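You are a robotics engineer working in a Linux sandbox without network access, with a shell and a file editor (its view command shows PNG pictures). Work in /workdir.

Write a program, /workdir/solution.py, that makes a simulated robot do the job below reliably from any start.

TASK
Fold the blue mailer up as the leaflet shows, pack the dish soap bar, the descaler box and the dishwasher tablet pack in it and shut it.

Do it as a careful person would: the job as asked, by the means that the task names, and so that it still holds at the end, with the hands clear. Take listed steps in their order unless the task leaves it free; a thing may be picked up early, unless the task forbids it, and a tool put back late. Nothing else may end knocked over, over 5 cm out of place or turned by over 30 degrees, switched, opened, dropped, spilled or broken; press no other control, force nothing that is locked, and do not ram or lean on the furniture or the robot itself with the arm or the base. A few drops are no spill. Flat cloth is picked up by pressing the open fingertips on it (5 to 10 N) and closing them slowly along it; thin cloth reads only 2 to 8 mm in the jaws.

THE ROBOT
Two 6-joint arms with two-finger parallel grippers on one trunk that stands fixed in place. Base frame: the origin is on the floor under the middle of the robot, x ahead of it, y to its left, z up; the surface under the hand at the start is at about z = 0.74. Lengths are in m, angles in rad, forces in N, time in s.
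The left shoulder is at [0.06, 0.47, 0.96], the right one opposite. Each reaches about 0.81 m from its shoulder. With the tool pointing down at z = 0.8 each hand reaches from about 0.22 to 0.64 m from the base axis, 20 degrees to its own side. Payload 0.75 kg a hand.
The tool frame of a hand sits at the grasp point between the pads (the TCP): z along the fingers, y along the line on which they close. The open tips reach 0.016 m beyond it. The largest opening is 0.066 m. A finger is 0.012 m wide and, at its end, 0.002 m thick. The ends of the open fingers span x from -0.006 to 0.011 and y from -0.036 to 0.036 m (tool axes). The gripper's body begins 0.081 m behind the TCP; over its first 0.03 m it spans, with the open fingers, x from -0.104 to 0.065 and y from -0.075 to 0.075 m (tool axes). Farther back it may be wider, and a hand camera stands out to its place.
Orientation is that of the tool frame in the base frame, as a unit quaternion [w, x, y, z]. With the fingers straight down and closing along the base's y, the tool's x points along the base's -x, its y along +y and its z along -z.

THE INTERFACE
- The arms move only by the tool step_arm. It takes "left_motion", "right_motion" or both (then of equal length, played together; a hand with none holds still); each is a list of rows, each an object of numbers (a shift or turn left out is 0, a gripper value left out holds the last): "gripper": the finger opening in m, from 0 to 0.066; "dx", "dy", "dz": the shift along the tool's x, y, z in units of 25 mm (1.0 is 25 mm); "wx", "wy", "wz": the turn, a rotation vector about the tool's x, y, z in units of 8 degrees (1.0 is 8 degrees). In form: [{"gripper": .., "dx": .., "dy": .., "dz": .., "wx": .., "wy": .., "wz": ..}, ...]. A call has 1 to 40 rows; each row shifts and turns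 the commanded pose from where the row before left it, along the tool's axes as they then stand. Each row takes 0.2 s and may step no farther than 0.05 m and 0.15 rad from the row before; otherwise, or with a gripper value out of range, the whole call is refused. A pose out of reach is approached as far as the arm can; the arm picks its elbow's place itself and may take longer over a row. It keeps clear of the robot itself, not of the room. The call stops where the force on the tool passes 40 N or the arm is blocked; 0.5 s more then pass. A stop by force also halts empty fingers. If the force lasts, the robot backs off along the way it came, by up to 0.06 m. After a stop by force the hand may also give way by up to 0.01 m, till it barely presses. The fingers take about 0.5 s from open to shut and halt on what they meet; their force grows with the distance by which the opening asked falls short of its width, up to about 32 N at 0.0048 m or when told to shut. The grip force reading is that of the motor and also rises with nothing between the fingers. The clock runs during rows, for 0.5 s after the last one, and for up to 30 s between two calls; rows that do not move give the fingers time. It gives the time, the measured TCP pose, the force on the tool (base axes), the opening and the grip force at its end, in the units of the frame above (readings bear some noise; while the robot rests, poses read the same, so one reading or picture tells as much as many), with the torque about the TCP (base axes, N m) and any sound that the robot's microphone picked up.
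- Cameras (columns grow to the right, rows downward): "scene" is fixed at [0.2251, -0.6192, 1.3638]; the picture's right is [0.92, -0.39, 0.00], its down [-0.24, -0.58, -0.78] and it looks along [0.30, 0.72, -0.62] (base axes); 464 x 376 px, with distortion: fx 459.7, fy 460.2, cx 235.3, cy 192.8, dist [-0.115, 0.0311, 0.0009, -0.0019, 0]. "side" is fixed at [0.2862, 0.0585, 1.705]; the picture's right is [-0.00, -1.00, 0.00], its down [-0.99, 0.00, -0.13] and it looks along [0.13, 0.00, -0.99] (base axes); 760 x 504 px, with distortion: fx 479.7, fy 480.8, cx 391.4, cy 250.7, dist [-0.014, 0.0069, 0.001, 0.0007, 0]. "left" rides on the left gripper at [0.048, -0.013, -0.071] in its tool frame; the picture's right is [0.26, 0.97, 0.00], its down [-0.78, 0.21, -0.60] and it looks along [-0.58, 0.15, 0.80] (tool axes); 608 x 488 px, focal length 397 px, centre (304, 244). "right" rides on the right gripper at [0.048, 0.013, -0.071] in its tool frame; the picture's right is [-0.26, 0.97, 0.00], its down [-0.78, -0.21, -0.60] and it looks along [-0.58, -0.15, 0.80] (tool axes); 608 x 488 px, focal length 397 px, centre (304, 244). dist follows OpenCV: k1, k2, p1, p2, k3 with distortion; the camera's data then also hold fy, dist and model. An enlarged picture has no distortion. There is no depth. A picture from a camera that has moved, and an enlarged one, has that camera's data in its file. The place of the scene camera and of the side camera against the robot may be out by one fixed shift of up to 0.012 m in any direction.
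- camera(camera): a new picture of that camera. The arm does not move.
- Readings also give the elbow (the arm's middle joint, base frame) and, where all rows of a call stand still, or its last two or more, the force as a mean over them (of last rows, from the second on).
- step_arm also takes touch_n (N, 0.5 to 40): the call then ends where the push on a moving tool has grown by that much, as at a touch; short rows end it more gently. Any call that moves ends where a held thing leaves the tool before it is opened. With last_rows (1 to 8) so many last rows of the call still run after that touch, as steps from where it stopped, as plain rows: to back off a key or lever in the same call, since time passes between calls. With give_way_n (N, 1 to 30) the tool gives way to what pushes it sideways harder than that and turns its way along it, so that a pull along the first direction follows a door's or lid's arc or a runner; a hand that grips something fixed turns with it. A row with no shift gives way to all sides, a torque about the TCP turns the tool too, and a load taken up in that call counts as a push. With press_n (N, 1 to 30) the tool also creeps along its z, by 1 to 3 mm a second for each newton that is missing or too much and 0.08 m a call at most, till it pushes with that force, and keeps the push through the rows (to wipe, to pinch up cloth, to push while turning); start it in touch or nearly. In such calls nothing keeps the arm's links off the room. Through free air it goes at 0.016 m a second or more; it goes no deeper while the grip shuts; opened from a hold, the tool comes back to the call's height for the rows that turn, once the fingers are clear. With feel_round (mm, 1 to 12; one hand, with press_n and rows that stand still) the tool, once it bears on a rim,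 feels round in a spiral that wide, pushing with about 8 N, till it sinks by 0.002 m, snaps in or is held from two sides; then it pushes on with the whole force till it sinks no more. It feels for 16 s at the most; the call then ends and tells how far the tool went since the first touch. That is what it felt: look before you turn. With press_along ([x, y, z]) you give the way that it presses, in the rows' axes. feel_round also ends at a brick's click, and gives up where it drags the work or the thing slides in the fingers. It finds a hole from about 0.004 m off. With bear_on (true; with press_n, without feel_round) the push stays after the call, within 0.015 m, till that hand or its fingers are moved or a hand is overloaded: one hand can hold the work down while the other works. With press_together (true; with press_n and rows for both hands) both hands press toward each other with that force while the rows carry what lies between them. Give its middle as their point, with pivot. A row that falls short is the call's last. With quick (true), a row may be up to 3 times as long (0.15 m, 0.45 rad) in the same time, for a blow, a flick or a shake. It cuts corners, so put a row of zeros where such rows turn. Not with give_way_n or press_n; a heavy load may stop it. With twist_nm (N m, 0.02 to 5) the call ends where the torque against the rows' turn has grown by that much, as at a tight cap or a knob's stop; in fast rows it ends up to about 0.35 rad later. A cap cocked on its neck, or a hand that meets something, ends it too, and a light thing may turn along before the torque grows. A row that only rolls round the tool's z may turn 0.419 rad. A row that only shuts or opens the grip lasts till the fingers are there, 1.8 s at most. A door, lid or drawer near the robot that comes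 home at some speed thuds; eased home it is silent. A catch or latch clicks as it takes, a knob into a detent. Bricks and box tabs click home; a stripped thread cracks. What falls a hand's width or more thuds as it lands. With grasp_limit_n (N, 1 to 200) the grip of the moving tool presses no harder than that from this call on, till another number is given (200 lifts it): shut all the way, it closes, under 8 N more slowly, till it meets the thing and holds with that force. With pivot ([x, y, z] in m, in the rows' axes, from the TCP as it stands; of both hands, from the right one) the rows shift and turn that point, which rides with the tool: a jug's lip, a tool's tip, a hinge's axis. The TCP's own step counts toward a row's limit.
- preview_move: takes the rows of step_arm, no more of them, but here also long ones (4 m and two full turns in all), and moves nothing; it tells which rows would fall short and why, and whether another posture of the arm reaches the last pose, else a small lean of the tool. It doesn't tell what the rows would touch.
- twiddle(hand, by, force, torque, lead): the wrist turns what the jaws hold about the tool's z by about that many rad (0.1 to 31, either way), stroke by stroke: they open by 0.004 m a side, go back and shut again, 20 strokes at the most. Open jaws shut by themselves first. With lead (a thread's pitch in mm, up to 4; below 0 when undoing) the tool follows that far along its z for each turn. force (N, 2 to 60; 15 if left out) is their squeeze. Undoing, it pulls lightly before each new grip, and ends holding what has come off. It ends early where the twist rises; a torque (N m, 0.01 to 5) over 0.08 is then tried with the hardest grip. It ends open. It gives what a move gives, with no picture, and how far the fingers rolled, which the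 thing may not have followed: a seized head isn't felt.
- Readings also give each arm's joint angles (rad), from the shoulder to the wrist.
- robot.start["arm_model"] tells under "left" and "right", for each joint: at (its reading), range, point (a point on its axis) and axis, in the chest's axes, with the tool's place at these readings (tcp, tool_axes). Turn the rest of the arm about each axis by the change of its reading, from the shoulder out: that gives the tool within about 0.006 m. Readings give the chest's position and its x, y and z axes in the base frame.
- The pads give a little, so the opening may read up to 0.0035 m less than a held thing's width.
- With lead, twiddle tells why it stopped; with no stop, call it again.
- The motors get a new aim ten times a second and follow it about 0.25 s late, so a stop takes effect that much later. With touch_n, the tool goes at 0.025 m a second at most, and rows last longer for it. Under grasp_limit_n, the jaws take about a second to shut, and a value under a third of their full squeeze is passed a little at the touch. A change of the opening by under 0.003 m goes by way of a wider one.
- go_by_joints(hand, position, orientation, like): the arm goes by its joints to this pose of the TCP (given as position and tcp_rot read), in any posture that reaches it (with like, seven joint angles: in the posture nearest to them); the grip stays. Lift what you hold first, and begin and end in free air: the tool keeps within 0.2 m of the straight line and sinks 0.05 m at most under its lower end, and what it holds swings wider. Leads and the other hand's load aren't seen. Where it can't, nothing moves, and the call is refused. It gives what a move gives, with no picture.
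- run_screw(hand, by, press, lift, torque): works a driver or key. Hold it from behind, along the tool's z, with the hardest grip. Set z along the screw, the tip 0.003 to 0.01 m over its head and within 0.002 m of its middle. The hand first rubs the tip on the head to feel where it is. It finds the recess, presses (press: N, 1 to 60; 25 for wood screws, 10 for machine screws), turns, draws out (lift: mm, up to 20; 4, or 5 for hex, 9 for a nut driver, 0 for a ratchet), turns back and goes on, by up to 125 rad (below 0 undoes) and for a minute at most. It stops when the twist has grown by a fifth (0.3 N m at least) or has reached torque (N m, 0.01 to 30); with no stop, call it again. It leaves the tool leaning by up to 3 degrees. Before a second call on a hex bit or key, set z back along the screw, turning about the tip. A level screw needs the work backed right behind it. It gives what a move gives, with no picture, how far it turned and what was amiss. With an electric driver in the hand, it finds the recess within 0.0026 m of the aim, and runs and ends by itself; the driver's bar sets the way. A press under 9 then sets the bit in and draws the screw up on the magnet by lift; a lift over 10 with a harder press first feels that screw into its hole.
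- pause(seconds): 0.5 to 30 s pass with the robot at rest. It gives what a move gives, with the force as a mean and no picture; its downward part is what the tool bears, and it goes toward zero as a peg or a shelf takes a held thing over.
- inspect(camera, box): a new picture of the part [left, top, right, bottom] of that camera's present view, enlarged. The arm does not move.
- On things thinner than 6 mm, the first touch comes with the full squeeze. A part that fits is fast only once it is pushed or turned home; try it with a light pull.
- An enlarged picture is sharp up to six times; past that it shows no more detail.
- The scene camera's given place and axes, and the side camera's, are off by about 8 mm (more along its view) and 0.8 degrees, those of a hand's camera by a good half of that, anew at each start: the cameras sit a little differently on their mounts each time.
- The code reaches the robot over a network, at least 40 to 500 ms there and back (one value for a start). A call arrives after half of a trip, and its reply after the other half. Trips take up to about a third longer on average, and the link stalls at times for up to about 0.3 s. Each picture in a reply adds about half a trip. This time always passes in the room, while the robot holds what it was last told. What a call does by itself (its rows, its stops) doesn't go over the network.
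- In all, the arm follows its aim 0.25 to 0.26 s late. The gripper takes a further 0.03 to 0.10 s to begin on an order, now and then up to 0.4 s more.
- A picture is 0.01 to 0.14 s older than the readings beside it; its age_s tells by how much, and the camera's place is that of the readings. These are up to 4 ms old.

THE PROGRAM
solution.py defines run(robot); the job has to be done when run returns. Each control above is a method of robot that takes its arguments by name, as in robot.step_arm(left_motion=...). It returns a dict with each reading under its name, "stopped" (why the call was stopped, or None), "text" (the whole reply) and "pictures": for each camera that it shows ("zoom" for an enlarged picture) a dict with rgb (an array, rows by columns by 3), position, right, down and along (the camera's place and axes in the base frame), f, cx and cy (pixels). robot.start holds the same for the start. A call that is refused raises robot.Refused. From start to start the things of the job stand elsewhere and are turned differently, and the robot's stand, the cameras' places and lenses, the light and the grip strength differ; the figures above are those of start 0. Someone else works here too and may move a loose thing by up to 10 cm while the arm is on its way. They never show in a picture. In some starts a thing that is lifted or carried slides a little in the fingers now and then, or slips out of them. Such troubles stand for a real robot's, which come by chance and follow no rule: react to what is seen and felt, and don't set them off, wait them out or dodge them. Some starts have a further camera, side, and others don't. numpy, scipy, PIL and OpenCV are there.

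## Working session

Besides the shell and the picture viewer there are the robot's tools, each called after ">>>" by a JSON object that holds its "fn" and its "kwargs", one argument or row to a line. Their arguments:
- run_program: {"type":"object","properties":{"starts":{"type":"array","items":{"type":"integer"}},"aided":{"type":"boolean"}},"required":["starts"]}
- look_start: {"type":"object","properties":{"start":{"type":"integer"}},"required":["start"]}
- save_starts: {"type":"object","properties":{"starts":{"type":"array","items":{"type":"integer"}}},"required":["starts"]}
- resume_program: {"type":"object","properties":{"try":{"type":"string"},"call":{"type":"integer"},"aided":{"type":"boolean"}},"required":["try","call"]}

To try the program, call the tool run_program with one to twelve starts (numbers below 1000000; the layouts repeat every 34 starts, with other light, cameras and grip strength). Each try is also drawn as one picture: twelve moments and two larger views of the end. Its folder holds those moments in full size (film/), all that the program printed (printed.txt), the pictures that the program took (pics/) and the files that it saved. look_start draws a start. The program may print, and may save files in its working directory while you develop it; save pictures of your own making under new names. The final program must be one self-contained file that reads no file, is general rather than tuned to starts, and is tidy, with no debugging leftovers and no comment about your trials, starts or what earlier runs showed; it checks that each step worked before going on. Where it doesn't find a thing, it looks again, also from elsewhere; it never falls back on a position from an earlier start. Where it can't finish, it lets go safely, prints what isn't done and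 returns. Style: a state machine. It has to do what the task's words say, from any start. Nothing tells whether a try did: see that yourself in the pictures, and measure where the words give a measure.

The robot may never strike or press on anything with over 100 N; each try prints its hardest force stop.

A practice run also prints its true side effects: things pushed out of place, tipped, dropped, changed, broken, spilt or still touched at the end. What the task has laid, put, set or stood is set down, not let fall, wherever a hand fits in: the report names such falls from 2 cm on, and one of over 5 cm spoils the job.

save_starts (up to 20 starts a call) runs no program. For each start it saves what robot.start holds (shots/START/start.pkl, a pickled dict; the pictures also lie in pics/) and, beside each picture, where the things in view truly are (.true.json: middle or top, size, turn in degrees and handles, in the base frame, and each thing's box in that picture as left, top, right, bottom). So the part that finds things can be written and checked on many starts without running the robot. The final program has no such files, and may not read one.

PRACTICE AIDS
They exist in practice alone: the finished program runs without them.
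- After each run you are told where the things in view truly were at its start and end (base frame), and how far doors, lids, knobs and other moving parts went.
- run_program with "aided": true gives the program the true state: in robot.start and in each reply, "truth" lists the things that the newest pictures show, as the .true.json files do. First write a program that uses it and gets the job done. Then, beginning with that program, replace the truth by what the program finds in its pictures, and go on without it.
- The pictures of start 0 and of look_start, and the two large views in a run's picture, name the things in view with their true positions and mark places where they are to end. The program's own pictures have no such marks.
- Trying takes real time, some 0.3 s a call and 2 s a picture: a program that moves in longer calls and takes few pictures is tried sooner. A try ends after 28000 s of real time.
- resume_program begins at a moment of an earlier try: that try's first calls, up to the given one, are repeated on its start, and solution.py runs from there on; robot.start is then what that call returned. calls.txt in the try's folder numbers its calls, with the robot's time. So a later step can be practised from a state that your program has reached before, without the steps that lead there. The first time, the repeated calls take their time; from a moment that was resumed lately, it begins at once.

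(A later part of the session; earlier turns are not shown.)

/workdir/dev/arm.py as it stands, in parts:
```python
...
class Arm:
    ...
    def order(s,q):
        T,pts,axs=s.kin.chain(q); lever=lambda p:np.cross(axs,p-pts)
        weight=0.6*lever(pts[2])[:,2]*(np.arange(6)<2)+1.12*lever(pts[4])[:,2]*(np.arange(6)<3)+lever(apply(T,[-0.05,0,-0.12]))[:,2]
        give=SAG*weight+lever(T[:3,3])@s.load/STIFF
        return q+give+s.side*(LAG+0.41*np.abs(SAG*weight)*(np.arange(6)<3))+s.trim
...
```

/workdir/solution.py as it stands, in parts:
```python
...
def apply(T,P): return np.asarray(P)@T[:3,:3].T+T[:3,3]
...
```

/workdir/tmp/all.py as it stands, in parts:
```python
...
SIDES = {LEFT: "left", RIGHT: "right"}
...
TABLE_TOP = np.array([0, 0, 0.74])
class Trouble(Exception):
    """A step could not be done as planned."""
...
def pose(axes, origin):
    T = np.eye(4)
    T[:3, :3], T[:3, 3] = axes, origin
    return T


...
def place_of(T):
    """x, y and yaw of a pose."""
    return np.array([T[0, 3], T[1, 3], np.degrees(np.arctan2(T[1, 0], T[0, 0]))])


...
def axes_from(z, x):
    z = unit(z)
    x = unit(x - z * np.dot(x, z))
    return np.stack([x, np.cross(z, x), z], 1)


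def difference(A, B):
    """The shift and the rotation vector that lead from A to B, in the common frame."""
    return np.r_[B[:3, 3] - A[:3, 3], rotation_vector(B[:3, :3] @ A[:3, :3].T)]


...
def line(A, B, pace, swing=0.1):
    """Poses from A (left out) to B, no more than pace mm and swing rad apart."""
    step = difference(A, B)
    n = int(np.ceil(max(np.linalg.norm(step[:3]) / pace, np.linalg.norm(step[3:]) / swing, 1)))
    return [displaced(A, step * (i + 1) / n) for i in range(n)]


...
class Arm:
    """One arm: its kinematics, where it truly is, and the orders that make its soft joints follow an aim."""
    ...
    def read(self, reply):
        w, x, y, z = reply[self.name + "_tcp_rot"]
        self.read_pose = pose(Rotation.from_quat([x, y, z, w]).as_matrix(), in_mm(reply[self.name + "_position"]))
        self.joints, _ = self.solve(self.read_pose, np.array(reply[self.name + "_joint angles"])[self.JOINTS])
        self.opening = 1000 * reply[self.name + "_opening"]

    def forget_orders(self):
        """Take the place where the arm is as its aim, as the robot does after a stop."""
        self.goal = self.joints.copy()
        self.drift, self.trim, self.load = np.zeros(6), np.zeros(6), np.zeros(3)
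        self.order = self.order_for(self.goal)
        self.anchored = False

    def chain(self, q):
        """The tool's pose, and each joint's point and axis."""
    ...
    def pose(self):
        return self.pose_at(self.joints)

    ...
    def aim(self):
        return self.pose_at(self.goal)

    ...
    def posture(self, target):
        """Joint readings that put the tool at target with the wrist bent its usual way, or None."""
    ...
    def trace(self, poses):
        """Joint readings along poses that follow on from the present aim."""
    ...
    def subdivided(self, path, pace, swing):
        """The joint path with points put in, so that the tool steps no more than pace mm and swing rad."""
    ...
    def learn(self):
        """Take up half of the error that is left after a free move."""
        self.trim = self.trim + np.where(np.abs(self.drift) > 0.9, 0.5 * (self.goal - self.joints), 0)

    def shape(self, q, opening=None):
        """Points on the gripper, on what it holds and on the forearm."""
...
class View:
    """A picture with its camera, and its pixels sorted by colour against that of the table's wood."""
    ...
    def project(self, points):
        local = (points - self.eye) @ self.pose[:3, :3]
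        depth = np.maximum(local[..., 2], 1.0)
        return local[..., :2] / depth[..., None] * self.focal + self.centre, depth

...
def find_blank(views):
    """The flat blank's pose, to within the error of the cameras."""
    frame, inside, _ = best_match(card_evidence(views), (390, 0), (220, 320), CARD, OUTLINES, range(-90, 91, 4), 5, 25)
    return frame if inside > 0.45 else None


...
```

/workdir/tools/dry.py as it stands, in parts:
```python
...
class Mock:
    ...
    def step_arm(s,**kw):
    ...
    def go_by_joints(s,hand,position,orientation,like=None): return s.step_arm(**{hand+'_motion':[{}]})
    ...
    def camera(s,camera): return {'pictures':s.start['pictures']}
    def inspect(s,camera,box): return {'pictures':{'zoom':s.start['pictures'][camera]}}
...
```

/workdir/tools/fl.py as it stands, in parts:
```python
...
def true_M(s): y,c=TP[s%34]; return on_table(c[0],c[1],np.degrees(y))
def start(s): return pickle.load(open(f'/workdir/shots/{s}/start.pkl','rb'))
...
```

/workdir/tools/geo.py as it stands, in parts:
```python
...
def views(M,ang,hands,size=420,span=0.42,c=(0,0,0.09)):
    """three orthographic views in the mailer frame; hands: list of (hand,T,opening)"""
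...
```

View /workdir/tmp/a.png

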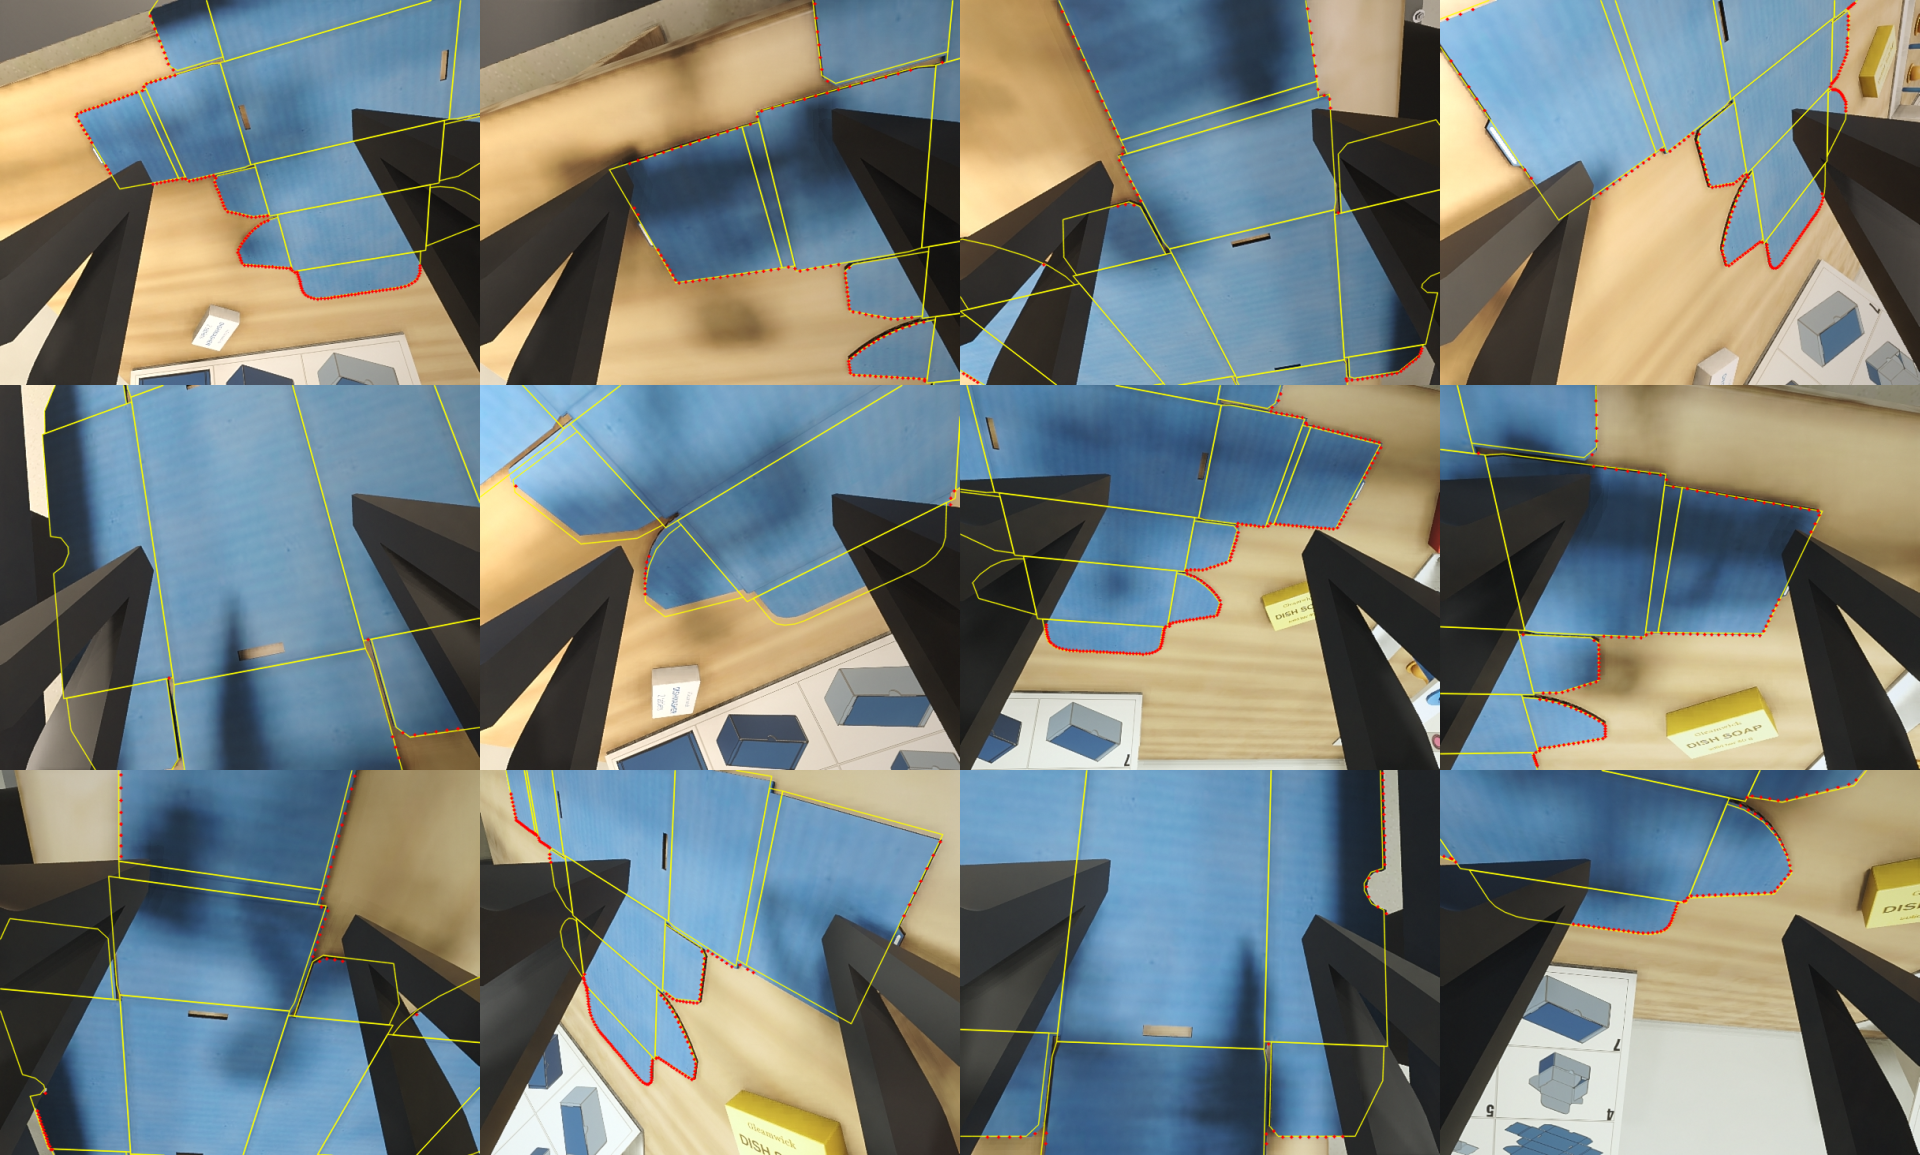

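```bash
cd /workdir/dev/final; cat > 60_room.py <<'E'
# ---------------------------------------------------------------- the room

class Room:
    """What stands round the work place, as a map of heights: the robot's stand, the rack and the leaflet."""

    CELL = 5
    XS, YS, ZS = np.arange(100, 801, CELL), np.arange(-560, 561, CELL), np.arange(0, 301, CELL)
    STAND_EDGE, STAND_HEIGHT = 175, 80

    def __init__(self):
        self.set_heights(np.zeros((len(self.XS), len(self.YS))))

    def set_heights(self, heights):
        heights[self.XS <= self.STAND_EDGE] = self.STAND_HEIGHT
        solid = self.ZS < heights[..., None]
        self.distance = np.int16(self.CELL * (ndimage.distance_transform_edt(~solid) - ndimage.distance_transform_edt(solid)))

    def clearance(self, points):
        cells = np.rint((points - [self.XS[0], self.YS[0], 0]) / self.CELL).astype(int)
        cells = np.clip(cells, 0, np.array(self.distance.shape) - 1)
        return self.distance[tuple(cells.T)].min() - self.CELL / 2


E
cat > 70_body.py <<'E'
# ---------------------------------------------------------------- moving and looking

class Body:
    """Both arms and the cameras."""

    def __init__(self, robot):
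        self.robot = robot
        self.arms = {side: Arm(robot.start, side) for side in SIDES}
        self.fixed = {name: View(picture, name) for name, picture in robot.start["pictures"].items()
                      if name not in SIDES.values()}
        self.fixed_poses = {name: view.pose for name, view in self.fixed.items()}
        self.clicked = False

    def take(self, reply):
        for arm in self.arms.values():
            arm.read(reply)
        self.clicked |= "click" in str(reply.get("heard"))
        return reply

    def pause(self, seconds):
        self.take(self.robot.pause(seconds=seconds))

    def play(self, paths, grips=None, loads=None, gradual=False, pace=30, swing=0.11, resumed=False, **options):
        """Run joint paths ({side: path}) together, changing grips (at once or gradually) and loads on the way."""
        paths = {side: self.arms[side].subdivided(path, pace, swing) for side, path in paths.items()}
        loads = {side: np.array((loads or {}).get(side, arm.load), float) for side, arm in self.arms.items()}
        count = max(max(len(path), int(np.linalg.norm(loads[side] - self.arms[side].load) / 5) + 1)
                    for side, path in paths.items())
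        motions = {}
        for side, path in paths.items():
            arm = self.arms[side]
            rows = motions[arm.name + "_motion"] = arm.rows(path + [path[-1]] * (count - len(path)), loads[side])
            if side in (grips or {}):
                end = grips[side]
                for row, opening in zip(rows, np.linspace(arm.grip, end, len(path) + 1)[1:] if gradual else [end]):
                    if opening == end or min(abs(opening - arm.grip), abs(opening - end)) > 3.2:
                        arm.grip, row["gripper"] = opening, float(opening) / 1000
        for first in range(0, count, 40):
            reply = self.take(self.robot.step_arm(**{name: rows[first:first + 40] for name, rows in motions.items()}, **options))
            if reply["stopped"]:
                rest = {}
                for side, arm in self.arms.items():
                    path = paths.get(side, [arm.goal])
                    rest[side] = path[int(np.argmin([np.linalg.norm(q - arm.joints) for q in path])):]
                    arm.forget_orders()
                if resumed or "held thing" not in reply["stopped"]:
                    raise Trouble(f"a move was stopped: {reply['stopped']}")
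                return self.play(rest, grips, loads, gradual, pace, swing, True, **options)

    def move(self, targets, pace=20, **how):
        """Move tools ({side: poses}) in straight lines through the poses."""
        paths = {}
        for side, poses in targets.items():
            arm = self.arms[side]
            paths[side] = arm.trace([T for A, B in zip([arm.aim] + poses, poses) for T in line(A, B, pace)])
        self.play(paths, **how)

    def settle(self, side, times=1):
        """Bring a free hand nearer to its aim."""
        arm = self.arms[side]
        for _ in range(times):
            if np.linalg.norm(difference(arm.pose, arm.aim)[:3]) > 1:
                error = arm.goal - arm.joints
                arm.learn()
                arm.drift = np.where(np.abs(error) > 0.001, np.sign(error), 0)
                self.play({side: [arm.goal]})

    def anchor(self, side):
        """Give a free arm its aim afresh, so that the rows that follow start from a known order."""
        arm = self.arms[side]
        T = arm.chain(arm.order)[0]
        x, y, z, w = Rotation.from_matrix(T[:3, :3]).as_quat().tolist()
        self.take(self.robot.go_by_joints(hand=arm.name, position=(T[:3, 3] / 1000 + TABLE_TOP).tolist(),
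                                          orientation=[w, x, y, z], like=np.insert(arm.order, 2, 0).tolist()))
        arm.anchored = True

    def hand_view(self, side):
        arm = self.arms[side]
        view = View(self.robot.camera(camera=arm.name)["pictures"][arm.name], arm.name, arm.joints)
        view.pose = arm.pose @ arm.camera
        return view

    def fixed_view(self, name, around=None, radius=0):
        """A picture of a fixed camera: all of it, or enlarged round a point."""
        if around is None:
            view = View(self.robot.camera(camera=name)["pictures"][name], name)
        else:
            whole = self.fixed[name]
            middle, depth = whole.project(np.asarray(around, float))
            half = np.minimum(whole.size / whole.size[1] * radius * whole.focal / depth, whole.size / 2)
            middle = np.clip(middle, half, whole.size - half)
            box = np.int32(np.r_[middle - half, middle + half]).tolist()
            view = View(self.robot.inspect(camera=name, box=box)["pictures"]["zoom"], name)
        view.pose = self.fixed_poses[name]
        return view


E
cat > /workdir/tmp/t.py <<'E'
exec(open('/workdir/tools/fl.py').read())
def viewpoint(arm, direction, housing, target, distance):
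    mirror=np.array([1,-arm.side,1]); axes=axes_from(mirror*direction,-mirror*housing)
    eye=target-distance*axes@arm.camera[:3,2]
    return pose(axes,eye-axes@arm.camera[:3,3])
st=start(22); arms={k:Arm(st,k) for k in SIDES}; room=Room()
for d,h,t,r in [((0,.3,-1),(1,.7,0),(420,20),380),((0,0,-1),(1,0,0),(540,260),380),((-.4,0,-1),(1,0,0),(370,300),330),((0,0.0,-1),(0,-1,0),(420,400),330),((0,0.25,-1),(1,0,0),(590,100),380),((0,.35,-1),(0,-1,0),(350,300),330),((0.3,0,-1),(-1,0,0),(300,280),330)]:
    for k,a in arms.items():
        T=viewpoint(a,np.array(d),np.array(h),np.array([t[0],k*t[1],0]),r); q=a.posture(T); print(d,h,k,T[:3,3],(T@a.camera)[:3,3],None if q is None else np.degrees(q).round())
print()
for d,h,t,r in [((0,.2,-1),(1,0,0),(90,40),260),((0,.2,-1),(1,0,0),(20,130),190),((0,.35,-1),(0,1,0),(30,20),280),((0,0,-1),(0,1,0),(100,60),210),((0,1,-1),(1,0,0),(70,40),260),((0,1,-.65),(1,0,0),(30,90),270),((0,1,-1.2),(-1,0,0),(0,90),230),((0.25,0.15,-1),(-1,0,0),(0,100),210),((0,1,-.75),(0,0,-1),(30,120),240),((-.3,1,-.7),(-1,0,-1),(0,100),250),((0,1,-.5),(1,0,-1),(70,100),230),((-.3,0.1,-1),(1,1,0),(100,90),220),((0,1,-2),(-1,1,0),(-20,80),240),((0,1,-.4),(-1,0,-1),(0,110),230)]:
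    o=[]
    for s in range(34):
        c=true_M(s)[:3,3]
        for k,a in arms.items():
            T=viewpoint(a,np.array(d),np.array(h),c+[t[0],k*t[1],0],r); q=a.posture(T)
            if q is not None: P=a.shape(q,66); o.append([*np.degrees(q[3:]),room.clearance(P),P[:,2].min(),P[:,0].max()-c[0],(k*(P[P[:,2]<135,1]-c[1])).max() if (P[:,2]<135).any() else 0])
    o=np.array(o); print(d,h,len(o),'q456',o.min(0)[:3].round(),o.max(0)[:3].round(),'plate',(o[:,3]>10).sum(),'low',o[:,4].min().round(),'xmax',o[:,5].max().round(),'ulow',o[:,6].max().round())
E
cd /workdir; python3 tmp/t.py
```

```text
(0, 0.3, -1) (1, 0.7, 0) 1 [252.6 142.  208.7] [205.9 177.8 271.4] [ 55.  -0. 114.  12.  53.  15.]
(0, 0.3, -1) (1, 0.7, 0) -1 [ 252.2 -141.6  207.9] [ 206.2 -178.6  271.2] [ 55.  -0. 114.  12.  53.  15.]
(0, 0, -1) (1, 0, 0) 1 [369.2 214.1 234.9] [321.4 201.5 305.3] [40. 10. 94.  0. 76. 40.]
(0, 0, -1) (1, 0, 0) -1 [ 369.  -213.7  234.1] [ 321.2 -202.4  305.3] [40. 10. 94.  0. 76. 40.]
(-0.4, 0, -1) (1, 0, 0) 1 [310.5 261.8 233.6] [292.2 249.2 316.7] [ 33.   8. 100.  12.  91.  31.]
(-0.4, 0, -1) (1, 0, 0) -1 [ 309.9 -261.3  232.8] [ 292.1 -250.   316.7] [ 33.   8. 100.  12.  91.  31.]
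(0, 0.0, -1) (0, -1, 0) 1 [458.2 258.  194.8] [470.8 210.2 265.1] [ 28.  21.  85.   0.  74. 118.]
(0, 0.0, -1) (0, -1, 0) -1 [ 458.7 -257.8  193.9] [ 470.  -210.   265.1] [ 28.  21.  85.   0.  74. 118.]
(0, 0.25, -1) (1, 0, 0) 1 [419.2 112.4 239. ] [371.4 117.3 310.3] [41. 24. 73. 11. 74. 38.]
(0, 0.25, -1) (1, 0, 0) -1 [ 419.  -111.8  238.3] [ 371.2 -118.2  310.2] [41. 24. 73. 11. 74. 38.]
(0, 0.35, -1) (0, -1, 0) 1 [388.2 230.3 230.7] [400.8 208.4 312.9] [ 28.   5. 103.  19.  64. 111.]
(0, 0.35, -1) (0, -1, 0) -1 [ 388.7 -229.8  230. ] [ 400.  -208.3  313. ] [ 28.   5. 103.  19.  64. 110.]
(0.3, 0, -1) (-1, 0, 0) 1 [380.  318.2 227.3] [405.7 330.8 308.5] [  30.   -7.  118.  -10.   55. -145.]
(0.3, 0, -1) (-1, 0, 0) -1 [ 380.5 -318.7  226.6] [ 405.8 -330.   308.5] [  30.   -7.  118.  -10.   55. -145.]

(0, 0.2, -1) (1, 0, 0) 64 q456 [ 5. 47. 27.] [12. 87. 65.] plate 64 low 118.0 xmax 92.0 ulow 81.0
(0, 0.2, -1) (1, 0, 0) 68 q456 [ 6. 32. 12.] [18. 66. 62.] plate 68 low 61.0 xmax 63.0 ulow 199.0
(0, 0.35, -1) (0, 1, 0) 68 q456 [  14.   32. -101.] [ 30.  58. -42.] plate 68 low 90.0 xmax 74.0 ulow 202.0
(0, 0, -1) (0, 1, 0) 64 q456 [ -0.  51. -68.] [ -0.  93. -35.] plate 64 low 81.0 xmax 155.0 ulow 150.0
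(0, 1, -1) (1, 0, 0) 68 q456 [ 54.  22. -47.] [99. 52.  9.] plate 68 low 81.0 xmax 72.0 ulow 236.0
(0, 1, -0.65) (1, 0, 0) 68 q456 [ 62.  34. -80.] [129.  65. -41.] plate 60 low 66.0 xmax 27.0 ulow 330.0
(0, 1, -1.2) (-1, 0, 0) 65 q456 [  43.   33. -169.] [ 75.  60. 172.] plate 65 low 38.0 xmax 150.0 ulow 309.0
(0.25, 0.15, -1) (-1, 0, 0) 68 q456 [ -12.   28. -160.] [   4.   72. -112.] plate 68 low 87.0 xmax 95.0 ulow 196.0
(0, 1, -0.75) (0, 0, -1) 68 q456 [60. 36. 44.] [88. 68. 88.] plate 68 low 112.0 xmax 130.0 ulow 317.0
(-0.3, 1, -0.7) (-1, 0, -1) 66 q456 [53. 57. 96.] [ 73.  88. 137.] plate 66 low 67.0 xmax 210.0 ulow 337.0
(0, 1, -0.5) (1, 0, -1) 68 q456 [ 69.  41. -27.] [112.  72.  13.] plate 68 low 77.0 xmax 115.0 ulow 338.0
(-0.3, 0.1, -1) (1, 1, 0) 63 q456 [ 10.  67. -32.] [17. 98.  2.] plate 63 low 92.0 xmax 189.0 ulow 193.0
(0, 1, -2) (-1, 1, 0) 68 q456 [  27.   26. -171.] [  53.   51. -110.] plate 68 low 45.0 xmax 92.0 ulow 309.0
(0, 1, -0.4) (-1, 0, -1) 68 q456 [67. 51. 63.] [109.  79. 105.] plate 68 low 30.0 xmax 143.0 ulow 431.0
```

```bash
cd /workdir; df -h . | tail -1; du -sh runs; ls runs/062_start22/pics | head -8; head -12 runs/062_start22/calls.txt | cut -c1-150; ls runs/006_start12/pics | head; head -6 runs/006_start12/calls.txt; cat runs/062_start22/pics/$(ls runs/062_start22/pics | grep json | head -1) | head -c 600; free -g
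```

```text
/dev/vda        252G  3.5G   78G   5% /
1.8G	runs
414_zoom.json
414_zoom.png
417_zoom.json
417_zoom.png
418_zoom.json
418_zoom.png
422_zoom.json
422_zoom.png
1 1.9 s go_by_joints
2 3.9 s go_by_joints
3 5.1 s step_arm
4 6.3 s step_arm
5 7.0 s step_arm
6 8.2 s step_arm
7 9.0 s step_arm
8 10.6 s step_arm
9 11.4 s step_arm
10 12.8 s step_arm
11 14.5 s step_arm
12 14.6 s inspect
000_left.json
000_left.png
000_right.json
000_right.png
000_scene.json
000_scene.png
000_side.json
000_side.png
003_right.json
003_right.png
1 2.5 s step_arm
2 4.3 s step_arm
3 4.7 s camera
4 6.3 s step_arm
5 6.7 s camera
6 8.4 s step_arm
{"position": [0.1784, 0.1828, 1.7098], "right": [-0.7445, -0.6676, 0.0], "down": [-0.6569, 0.7326, -0.1781], "along": [0.1189, -0.1326, -0.984], "f": 1627.6, "cx": 435.4, "cy": 392.8, "age_s": 0.027}               total        used        free      shared  buff/cache   available
Mem:               3           0           3           0           0           3
Swap:              0           0           0
```

```bash
cd /workdir/dev; cat > harness.py <<'E'


# ================================================================ DEV HARNESS
import pickle as _pk, time as _time, traceback as _tb, zlib as _zl, sys as _sys
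np.set_printoptions(precision=1, suppress=True, linewidth=200)
LOG = []; MARKS = []; JOB = []
def fmt(v): return " ".join("%.0f" % u for u in v)
class Proxy:
    def __init__(s, robot, n=0):
        s._r = robot; s.n = n; s.start = robot.start; s.Refused = robot.Refused; s.last = robot.start; s.t = 0; s.truth = robot.start.get("truth")
    def __getattr__(s, k):
        f = getattr(s._r, k)
        def g(*a, **kw):
            if k == "inspect" or k == "camera": s.cam = kw["camera"]
            s.n += 1; r = f(*a, **kw); s.last = r; s.t = r.get("time", s.t)
            if r.get("truth"): s.truth = r["truth"]
            if r.get("stopped"): print("   STOP", s.n, where(), r["stopped"])
            if r.get("heard"): print("   heard", s.n, where(), r["heard"])
            return r
        return g
def where():
    return "/".join("%s:%d" % (f.name, f.lineno) for f in _tb.extract_stack()[:-2] if f.name in vars(Job) and f.name not in ("run", "go", "travel"))
_view_init = View.__init__
def _init(s, picture, source, joints=None):
    _view_init(s, picture, source, joints)
    if JOB:
        j = JOB[0]; p = j.body.robot
        s.entry = dict(kind="view", call=p.n, source=source, joints=joints, meta={k: v for k, v in picture.items() if k != "rgb"}, where=where(), truth=p.last.get("truth"))
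        LOG.append(s.entry)
View.__init__ = _init
for _name in ("hand_view", "fixed_view"):
    def _wrap(f):
        def g(*a, **k):
            v = f(*a, **k); v.entry["pose"] = v.pose; return v
        return g
    setattr(Body, _name, _wrap(getattr(Body, _name)))
CLASSES = {c.__name__: c for c in globals().copy().values() if isinstance(c, type) and c.__module__ == Arm.__module__}
def pack_state(o):
    if isinstance(o, Proxy): return None
    if isinstance(o, View): return ("@", "View", {k: v for k, v in vars(o).items() if k in ("source", "joints", "pose", "focal", "centre", "size")})
    if type(o).__name__ in CLASSES and not isinstance(o, tuple): return ("@", type(o).__name__, pack_state(vars(o)))
    if type(o) is dict: return {k: pack_state(v) for k, v in o.items()}
    if type(o) is list: return [pack_state(v) for v in o]
    return o
def unpack_state(o):
    if type(o) is tuple and len(o) == 3 and isinstance(o[0], str) and o[0] == "@":
        x = object.__new__(CLASSES[o[1]]); x.__dict__.update(unpack_state(o[2])); return x
    if type(o) is dict: return {k: unpack_state(v) for k, v in o.items()}
    if type(o) is list: return [unpack_state(v) for v in o]
    return o
_step = Job.step
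def _logged_step(s, state):
    MARKS.append((state, s.body.robot.n, _zl.compress(_pk.dumps(pack_state(s)))))
    print("== %s call %d t=%d" % (state, s.body.robot.n, s.body.robot.t))
    if state in STOP_AT: raise KeyboardInterrupt
    return _step(s, state)
Job.step = _logged_step
STOP_AT = ()
def run(robot):
    proxy = Proxy(robot)
    if RESUME:
        state, proxy.n, blob = RESUME; job = unpack_state(_pk.loads(_zl.decompress(blob))); job.body.robot = proxy; job.body.take(robot.start); job.state = state
    else:
        _pk.dump({k: v for k, v in robot.start.items() if k != "pictures"} | {"pictures": {n: {k: v for k, v in p.items() if k != "rgb"} for n, p in robot.start["pictures"].items()}}, open("start.pkl", "wb"))
        job = Job(proxy)
    JOB.append(job)
    try: job.run()
    except KeyboardInterrupt: pass
    except Exception: print(_tb.format_exc()[-1500:])
    finally:
        _pk.dump(LOG, open("log.pkl", "wb")); _pk.dump(MARKS, open("marks.pkl", "wb")); print("calls", proxy.n, "time", proxy.t)
E
cat > ../tools/build.py <<'E'
"""build.py final | build.py dev/override.py [RUN START MARK_INDEX_OR_NAME]"""
import sys,glob,pickle
src=''.join(open(f).read() for f in sorted(glob.glob('/workdir/dev/final/*.py')))
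if sys.argv[1]!='final':
    src+=open('/workdir/dev/harness.py').read(); R=None
    if len(sys.argv)>2:
        d=glob.glob(f'/workdir/runs/{int(sys.argv[2]):03d}_start{sys.argv[3]}')[0]; M=pickle.load(open(d+'/marks.pkl','rb')); k=sys.argv[4]
        R=[m for m in M if m[1]==int(k)][-1] if k.isdigit() else [m for m in M if m[0]==k][0]
        if len(sys.argv)>5: R=(sys.argv[5],)+R[1:]
        print('resume',d.split('/')[-1],'call',R[1],R[0],len(R[2]))
    src+=f'RESUME={R!r}\n'+''.join(open(f).read() for f in sys.argv[1].split(','))
compile(src,'s','exec'); open('/workdir/solution.py','w').write(src)
E
cat >> ../tools/fl.py <<'E'
def load_log(d):
    L=pickle.load(open(d+'/log.pkl','rb')); return L
def load_start(d):
    st=pickle.load(open(d+'/start.pkl','rb'))
    for n,p in st['pictures'].items(): p['rgb']=cv2.imread(f'{d}/pics/000_{n}.png')[:,:,::-1]
    return st
def rgb_of(d,e): return cv2.imread(glob.glob(f"{d}/pics/{e['call']:03d}_*.png")[0])[:,:,::-1]
def view_of(d,e):
    v=View({**e['meta'],'rgb':rgb_of(d,e)},e['source'],e['joints']); v.pose=e.get('pose',v.pose); return v
E
cat > final/90_job.py <<'E'
def viewpoint(arm, direction, housing, target, distance):
    """A tool pose whose camera looks at target from a distance; directions are given as (ahead, inward, up)."""
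    mirror = np.array([1, -arm.side, 1])
    axes = axes_from(mirror * direction, -mirror * housing)
    eye = target - distance * axes @ arm.camera[:3, 2]
    return pose(axes, eye - axes @ arm.camera[:3, 3])


class Job:
    def __init__(self, robot):
        self.body = Body(robot); self.room = Room(); self.state = "survey"
    def step(self, state): return getattr(self, state)()
    def run(self): self.step("survey")
    def survey(self):
        b = self.body; views = []
        for d, h, t, r in [((0,.3,-1),(1,.7,0),(420,20),380),((0,0.25,-1),(1,0,0),(590,100),380),((0,0,-1),(1,0,0),(540,280),380),((0,.35,-1),(0,-1,0),(350,320),330),((-.4,0,-1),(1,0,0),(370,300),330)]:
            b.play({k: [a.posture(viewpoint(a, np.array(d), np.array(h), np.array([t[0], k*t[1], 0]), r))] for k, a in b.arms.items()}, pace=40, swing=0.125)
            for k, a in b.arms.items():
                if not a.anchored: b.anchor(k)
                views.append(b.hand_view(k))
        rest = {k: a.posture(viewpoint(a, np.array([0,0,-1]), np.array([1,0,0]), np.array([480, k*430, 0]), 380)) for k, a in b.arms.items()}
        b.play({k: [q] for k, q in rest.items()}, pace=40, swing=0.125)
        for n in b.fixed: views.append(b.fixed_view(n))
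        M = find_blank(views); print(place_of(M)); c = M[:3, 3]
        for n in b.fixed: b.fixed_view(n, apply(M, [70, 0, 0]), 240)
        H = np.zeros((len(Room.XS), len(Room.YS))); H[:, Room.YS > c[1] + 265] = 125; H = np.maximum(H, 2 * (Room.XS - c[0] - 240)[:, None]); self.room.set_heights(H)
        for k, a in b.arms.items():
            for d, h, t, r in [((0,.2,-1),(1,0,0),(90,40),260),((0,.2,-1),(1,0,0),(20,130),190),((-.3,0.1,-1),(1,1,0),(100,90),220),((0,.35,-1),(0,1,0),(30,20),280),((0,0,-1),(0,1,0),(100,60),210),((0.25,0.15,-1),(-1,0,0),(0,100),210),((0,1,-2),(-1,1,0),(-20,80),270),((0,1,-1),(1,0,0),(70,40),260),((0,1,-.65),(1,0,0),(30,60),290),((0,1,-.5),(1,0,-1),(70,70),250),((0,1,-.75),(0,0,-1),(30,90),260),((-.3,1,-.7),(-1,0,-1),(0,70),270),((0,1,-.4),(-1,0,-1),(0,50),280),((0,1,-1.2),(-1,0,-.3),(0,60),270),((0,.2,-1),(1,0,0),(90,40),260)]:
                q = a.posture(viewpoint(a, np.array(d), np.array(h), c + [t[0], k*t[1], 0], r))
                if q is None: continue
                P = np.vstack([a.shape(p) for p in np.linspace(a.goal, q, 12)])
                if self.room.clearance(P) < 12 or P[:, 2].min() < 35: print("skip", k, d, h); continue
                b.play({k: [q]}, pace=40, swing=0.125); b.hand_view(k)
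            b.play({k: [rest[k]]}, pace=40, swing=0.125)
E
cd /workdir; echo > dev/none.py; python3 tools/build.py dev/none.py
```

```text
(no output)
```

>>> {"fn": "run_program", "kwargs": {
  "starts": [0,3,5,6,10,12,15,17,21,23,28,33]
}}

```text
start 0: the program ran to its end; ended at 83 s after 70 calls; force stops 0; side effects: none; picture: runs/064_start0/film.png
truly, at the start (base frame, m): blue mailer middle [0.348, -0.039, 0.741], turned -71.0 degrees; dish soap bar middle [0.389, 0.256, 0.749], turned -152.0 degrees; blue mailer inside top [0.352, -0.038, 0.743], turned -71.0 degrees; descaler box middle [0.56, 0.254, 0.748], turned -131.0 degrees; dishwasher tablet pack middle [0.512, -0.218, 0.748], turned -144.0 degrees; blue mailer left back ear middle [0.386, 0.08, 0.741], turned to 0.0 degrees (shut 90.0, open 0.0); vent tube middle [0.422, 0.375, 0.8], turned -90.0 degrees; blue mailer left inner wall middle [0.287, 0.134, 0.741], turned to -0.0 degrees (shut 90.0, open 0.0); blue mailer left lid wing middle [0.459, 0.1, 0.741], turned to 0.0 degrees (shut 90.0, open 0.0); blue mailer left wall top middle [0.298, 0.102, 0.741], turned to -0.0 degrees (shut 90.0, open 0.0); blue mailer left outer wall middle [0.31, 0.069, 0.741], turned to -0.0 degrees (shut 90.0, open 0.0); vent tube middle [0.492, 0.375, 0.8], turned -90.0 degrees; blue mailer back wall middle [0.421, -0.014, 0.741], turned to -0.0 degrees (shut 90.0, open 0.0); blue mailer lid middle [0.492, 0.011, 0.741], turned to -0.0 degrees (shut 90.0, open 0.0); blue mailer left front ear middle [0.244, 0.03, 0.741], turned to -0.0 degrees (shut 90.0, open 0.0); blue mailer front wall middle [0.275, -0.065, 0.741], turned to 0.0 degrees (shut 90.0, open 0.0)
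truly, at the end (base frame, m): blue mailer middle [0.348, -0.039, 0.741], turned -71.0 degrees; dish soap bar middle [0.389, 0.256, 0.749], turned -152.0 degrees; blue mailer inside top [0.352, -0.038, 0.743], turned -71.0 degrees; descaler box middle [0.56, 0.254, 0.748], turned -131.0 degrees; dishwasher tablet pack middle [0.512, -0.218, 0.748], turned -144.0 degrees; vent tube middle [0.422, 0.375, 0.8], turned -90.0 degrees; vent tube middle [0.492, 0.375, 0.8], turned -90.0 degrees; bottle teat middle [0.402, 0.465, 0.758], turned -90.0 degrees; vent tube middle [0.562, 0.375, 0.8], turned -90.0 degrees; bottle teat middle [0.487, 0.465, 0.758], turned -90.0 degrees; pink teat cover middle [0.362, 0.59, 0.759], turned -90.0 degrees; blue mailer right inner wall middle [0.409, -0.213, 0.741], turned to -0.0 degrees (shut 90.0, open 0.0); blue mailer right wall top middle [0.397, -0.181, 0.741], turned to -0.0 degrees (shut 90.0, open 0.0); blue mailer right front ear middle [0.31, -0.158, 0.741], turned to -0.0 degrees (shut 90.0, open 0.0); blue mailer right outer wall middle [0.386, -0.148, 0.741], turned to -0.0 degrees (shut 90.0, open 0.0); blue mailer left inner wall middle [0.287, 0.134, 0.741], turned to -0.0 degrees (shut 90.0, open 0.0)
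truly, parts that move: blue mailer left back ear turns from 90 (shut) to 0 (open) degrees: 0 at the start, 0 to 0 on the way, 0 at the end; blue mailer left inner wall turns from 90 (shut) to 0 (open) degrees: -0 at the start, -0 to -0 on the way, -0 at the end; blue mailer left lid wing turns from 90 (shut) to 0 (open) degrees: 0 at the start, 0 to 0 on the way, 0 at the end; blue mailer left wall top turns from 90 (shut) to 0 (open) degrees: -0 at the start, -0 to -0 on the way, -0 at the end; blue mailer left outer wall turns from 90 (shut) to 0 (open) degrees: -0 at the start, -0 to -0 on the way, -0 at the end; blue mailer back wall turns from 90 (shut) to 0 (open) degrees: -0 at the start, -0 to -0 on the way, -0 at the end; blue mailer lid turns from 90 (shut) to 0 (open) degrees: -0 at the start, -0 to -0 on the way, -0 at the end; blue mailer left front ear turns from 90 (shut) to 0 (open) degrees: -0 at the start, -0 to -0 on the way, -0 at the end
== survey call 0 t=0
[340. -50.  22.]
skip 1 (0, 1, -2) (-1, 1, 0)
skip 1 (0, 1, -0.65) (1, 0, 0)
skip 1 (0, 1, -0.5) (1, 0, -1)
skip 1 (0, 1, -0.75) (0, 0, -1)
skip 1 (-0.3, 1, -0.7) (-1, 0, -1)
skip 1 (0, 1, -0.4) (-1, 0, -1)
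skip 1 (0, 1, -1.2) (-1, 0, -0.3)
calls 70 time 83.2

start 3: the program ran to its end; ended at 79 s after 58 calls; force stops 0; side effects: none; picture: runs/064_start3/film.png
truly, at the start (base frame, m): blue mailer middle [0.325, -0.175, 0.741], turned -78.0 degrees; dish soap bar middle [0.507, 0.131, 0.749], turned 107.0 degrees; blue mailer inside top [0.329, -0.174, 0.743], turned -78.0 degrees; descaler box middle [0.299, 0.141, 0.748], turned -66.0 degrees; dishwasher tablet pack middle [0.52, -0.321, 0.748], turned -84.0 degrees; blue mailer left inner wall middle [0.287, 0.005, 0.741], turned to -0.0 degrees (shut 90.0, open 0.0); blue mailer left wall top middle [0.294, -0.028, 0.741], turned to -0.0 degrees (shut 90.0, open 0.0); blue mailer left back ear middle [0.378, -0.061, 0.741], turned to 0.0 degrees (shut 90.0, open 0.0); blue mailer left outer wall middle [0.301, -0.062, 0.741], turned to -0.0 degrees (shut 90.0, open 0.0); blue mailer right outer wall middle [0.349, -0.287, 0.741], turned to -0.0 degrees (shut 90.0, open 0.0); blue mailer left lid wing middle [0.454, -0.05, 0.741], turned to 0.0 degrees (shut 90.0, open 0.0); blue mailer right wall top middle [0.356, -0.321, 0.741], turned to -0.0 degrees (shut 90.0, open 0.0); blue mailer right back ear middle [0.42, -0.256, 0.741], turned to 0.0 degrees (shut 90.0, open 0.0); blue mailer right front ear middle [0.272, -0.288, 0.741], turned to -0.0 degrees (shut 90.0, open 0.0); blue mailer back wall middle [0.401, -0.159, 0.741], turned to -0.0 degrees (shut 90.0, open 0.0); blue mailer front wall middle [0.25, -0.191, 0.741], turned to 0.0 degrees (shut 90.0, open 0.0)
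truly, at the end (base frame, m): blue mailer middle [0.325, -0.175, 0.741], turned -78.0 degrees; dish soap bar middle [0.507, 0.131, 0.749], turned 107.0 degrees; blue mailer inside top [0.329, -0.174, 0.743], turned -78.0 degrees; descaler box middle [0.299, 0.141, 0.748], turned -66.0 degrees; dishwasher tablet pack middle [0.52, -0.321, 0.748], turned -84.0 degrees; vent tube middle [0.372, 0.275, 0.8], turned -90.0 degrees; bottle teat middle [0.352, 0.365, 0.758], turned -90.0 degrees; vent tube middle [0.442, 0.275, 0.8], turned -90.0 degrees; pink teat cover middle [0.312, 0.49, 0.759], turned -90.0 degrees; blue mailer right inner wall middle [0.363, -0.354, 0.741], turned to -0.0 degrees (shut 90.0, open 0.0); blue mailer right wall top middle [0.356, -0.321, 0.741], turned to -0.0 degrees (shut 90.0, open 0.0); blue mailer right front ear middle [0.272, -0.288, 0.741], turned to -0.0 degrees (shut 90.0, open 0.0); blue mailer right outer wall middle [0.349, -0.287, 0.741], turned to -0.0 degrees (shut 90.0, open 0.0); bottle teat middle [0.437, 0.365, 0.758], turned -90.0 degrees; vent tube middle [0.512, 0.275, 0.8], turned -90.0 degrees; blue mailer right back ear middle [0.42, -0.256, 0.741], turned to 0.0 degrees (shut 90.0, open 0.0)
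truly, parts that move: blue mailer left inner wall turns from 90 (shut) to 0 (open) degrees: -0 at the start, -0 to -0 on the way, -0 at the end; blue mailer left wall top turns from 90 (shut) to 0 (open) degrees: -0 at the start, -0 to -0 on the way, -0 at the end; blue mailer left back ear turns from 90 (shut) to 0 (open) degrees: 0 at the start, 0 to 0 on the way, 0 at the end; blue mailer left outer wall turns from 90 (shut) to 0 (open) degrees: -0 at the start, -0 to -0 on the way, -0 at the end; blue mailer right outer wall turns from 90 (shut) to 0 (open) degrees: -0 at the start, -0 to -0 on the way, -0 at the end; blue mailer left lid wing turns from 90 (shut) to 0 (open) degrees: 0 at the start, 0 to 0 on the way, 0 at the end; blue mailer right wall top turns from 90 (shut) to 0 (open) degrees: -0 at the start, -0 to -0 on the way, -0 at the end; blue mailer right back ear turns from 90 (shut) to 0 (open) degrees: 0 at the start, 0 to 0 on the way, 0 at the end
== survey call 0 t=0
[ 320. -170.   10.]
skip 1 (0, 0.2, -1) (1, 0, 0)
skip 1 (0, 0.35, -1) (0, 1, 0)
skip 1 (0, 1, -2) (-1, 1, 0)
skip 1 (0, 1, -0.65) (1, 0, 0)
skip 1 (0, 1, -0.5) (1, 0, -1)
skip 1 (0, 1, -0.75) (0, 0, -1)
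skip 1 (-0.3, 1, -0.7) (-1, 0, -1)
skip 1 (0, 1, -0.4) (-1, 0, -1)
calls 58 time 78.5

start 5: the program ran to its end; ended at 89 s after 62 calls; force stops 0; side effects: none; picture: runs/064_start5/film.png
truly, at the start (base frame, m): blue mailer middle [0.447, -0.143, 0.741], turned -125.0 degrees; dish soap bar middle [0.365, 0.192, 0.749], turned -116.0 degrees; blue mailer inside top [0.451, -0.145, 0.743], turned -125.0 degrees; descaler box middle [0.616, 0.089, 0.748], turned -18.0 degrees; dishwasher tablet pack middle [0.476, -0.381, 0.748], turned -14.0 degrees; blue mailer right back ear middle [0.452, -0.267, 0.741], turned to 0.0 degrees (shut 90.0, open 0.0); blue mailer right lid wing middle [0.517, -0.307, 0.741], turned to 0.0 degrees (shut 90.0, open 0.0); blue mailer right wall top middle [0.361, -0.265, 0.741], turned to -0.0 degrees (shut 90.0, open 0.0); blue mailer right outer wall middle [0.381, -0.237, 0.741], turned to -0.0 degrees (shut 90.0, open 0.0); blue mailer right inner wall middle [0.342, -0.293, 0.741], turned to -0.0 degrees (shut 90.0, open 0.0); blue mailer back wall middle [0.511, -0.187, 0.741], turned to -0.0 degrees (shut 90.0, open 0.0); blue mailer left front ear middle [0.443, -0.018, 0.741], turned to -0.0 degrees (shut 90.0, open 0.0); blue mailer lid middle [0.572, -0.23, 0.741], turned to -0.0 degrees (shut 90.0, open 0.0); blue mailer tuck flap middle [0.631, -0.271, 0.741], turned to -0.0 degrees (shut 90.0, open 0.0); blue mailer right front ear middle [0.328, -0.181, 0.741], turned to -0.0 degrees (shut 90.0, open 0.0); blue mailer front wall middle [0.385, -0.098, 0.741], turned to 0.0 degrees (shut 90.0, open 0.0)
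truly, at the end (base frame, m): blue mailer middle [0.447, -0.143, 0.741], turned -125.0 degrees; dish soap bar middle [0.365, 0.192, 0.749], turned -116.0 degrees; blue mailer inside top [0.451, -0.145, 0.743], turned -125.0 degrees; descaler box middle [0.616, 0.089, 0.748], turned -18.0 degrees; dishwasher tablet pack middle [0.476, -0.381, 0.748], turned -14.0 degrees; vent tube middle [0.472, 0.325, 0.8], turned -90.0 degrees; blue mailer right inner wall middle [0.342, -0.293, 0.741], turned to -0.0 degrees (shut 90.0, open 0.0); blue mailer right wall top middle [0.361, -0.265, 0.741], turned to -0.0 degrees (shut 90.0, open 0.0); bottle teat middle [0.452, 0.415, 0.758], turned -90.0 degrees; pink teat cover middle [0.412, 0.54, 0.759], turned -90.0 degrees; blue mailer right outer wall middle [0.381, -0.237, 0.741], turned to -0.0 degrees (shut 90.0, open 0.0); vent tube middle [0.542, 0.325, 0.8], turned -90.0 degrees; blue mailer right back ear middle [0.452, -0.267, 0.741], turned to 0.0 degrees (shut 90.0, open 0.0); blue mailer right front ear middle [0.328, -0.181, 0.741], turned to -0.0 degrees (shut 90.0, open 0.0); blue mailer right lid wing middle [0.517, -0.307, 0.741], turned to 0.0 degrees (shut 90.0, open 0.0); bottle teat middle [0.537, 0.415, 0.758], turned -90.0 degrees
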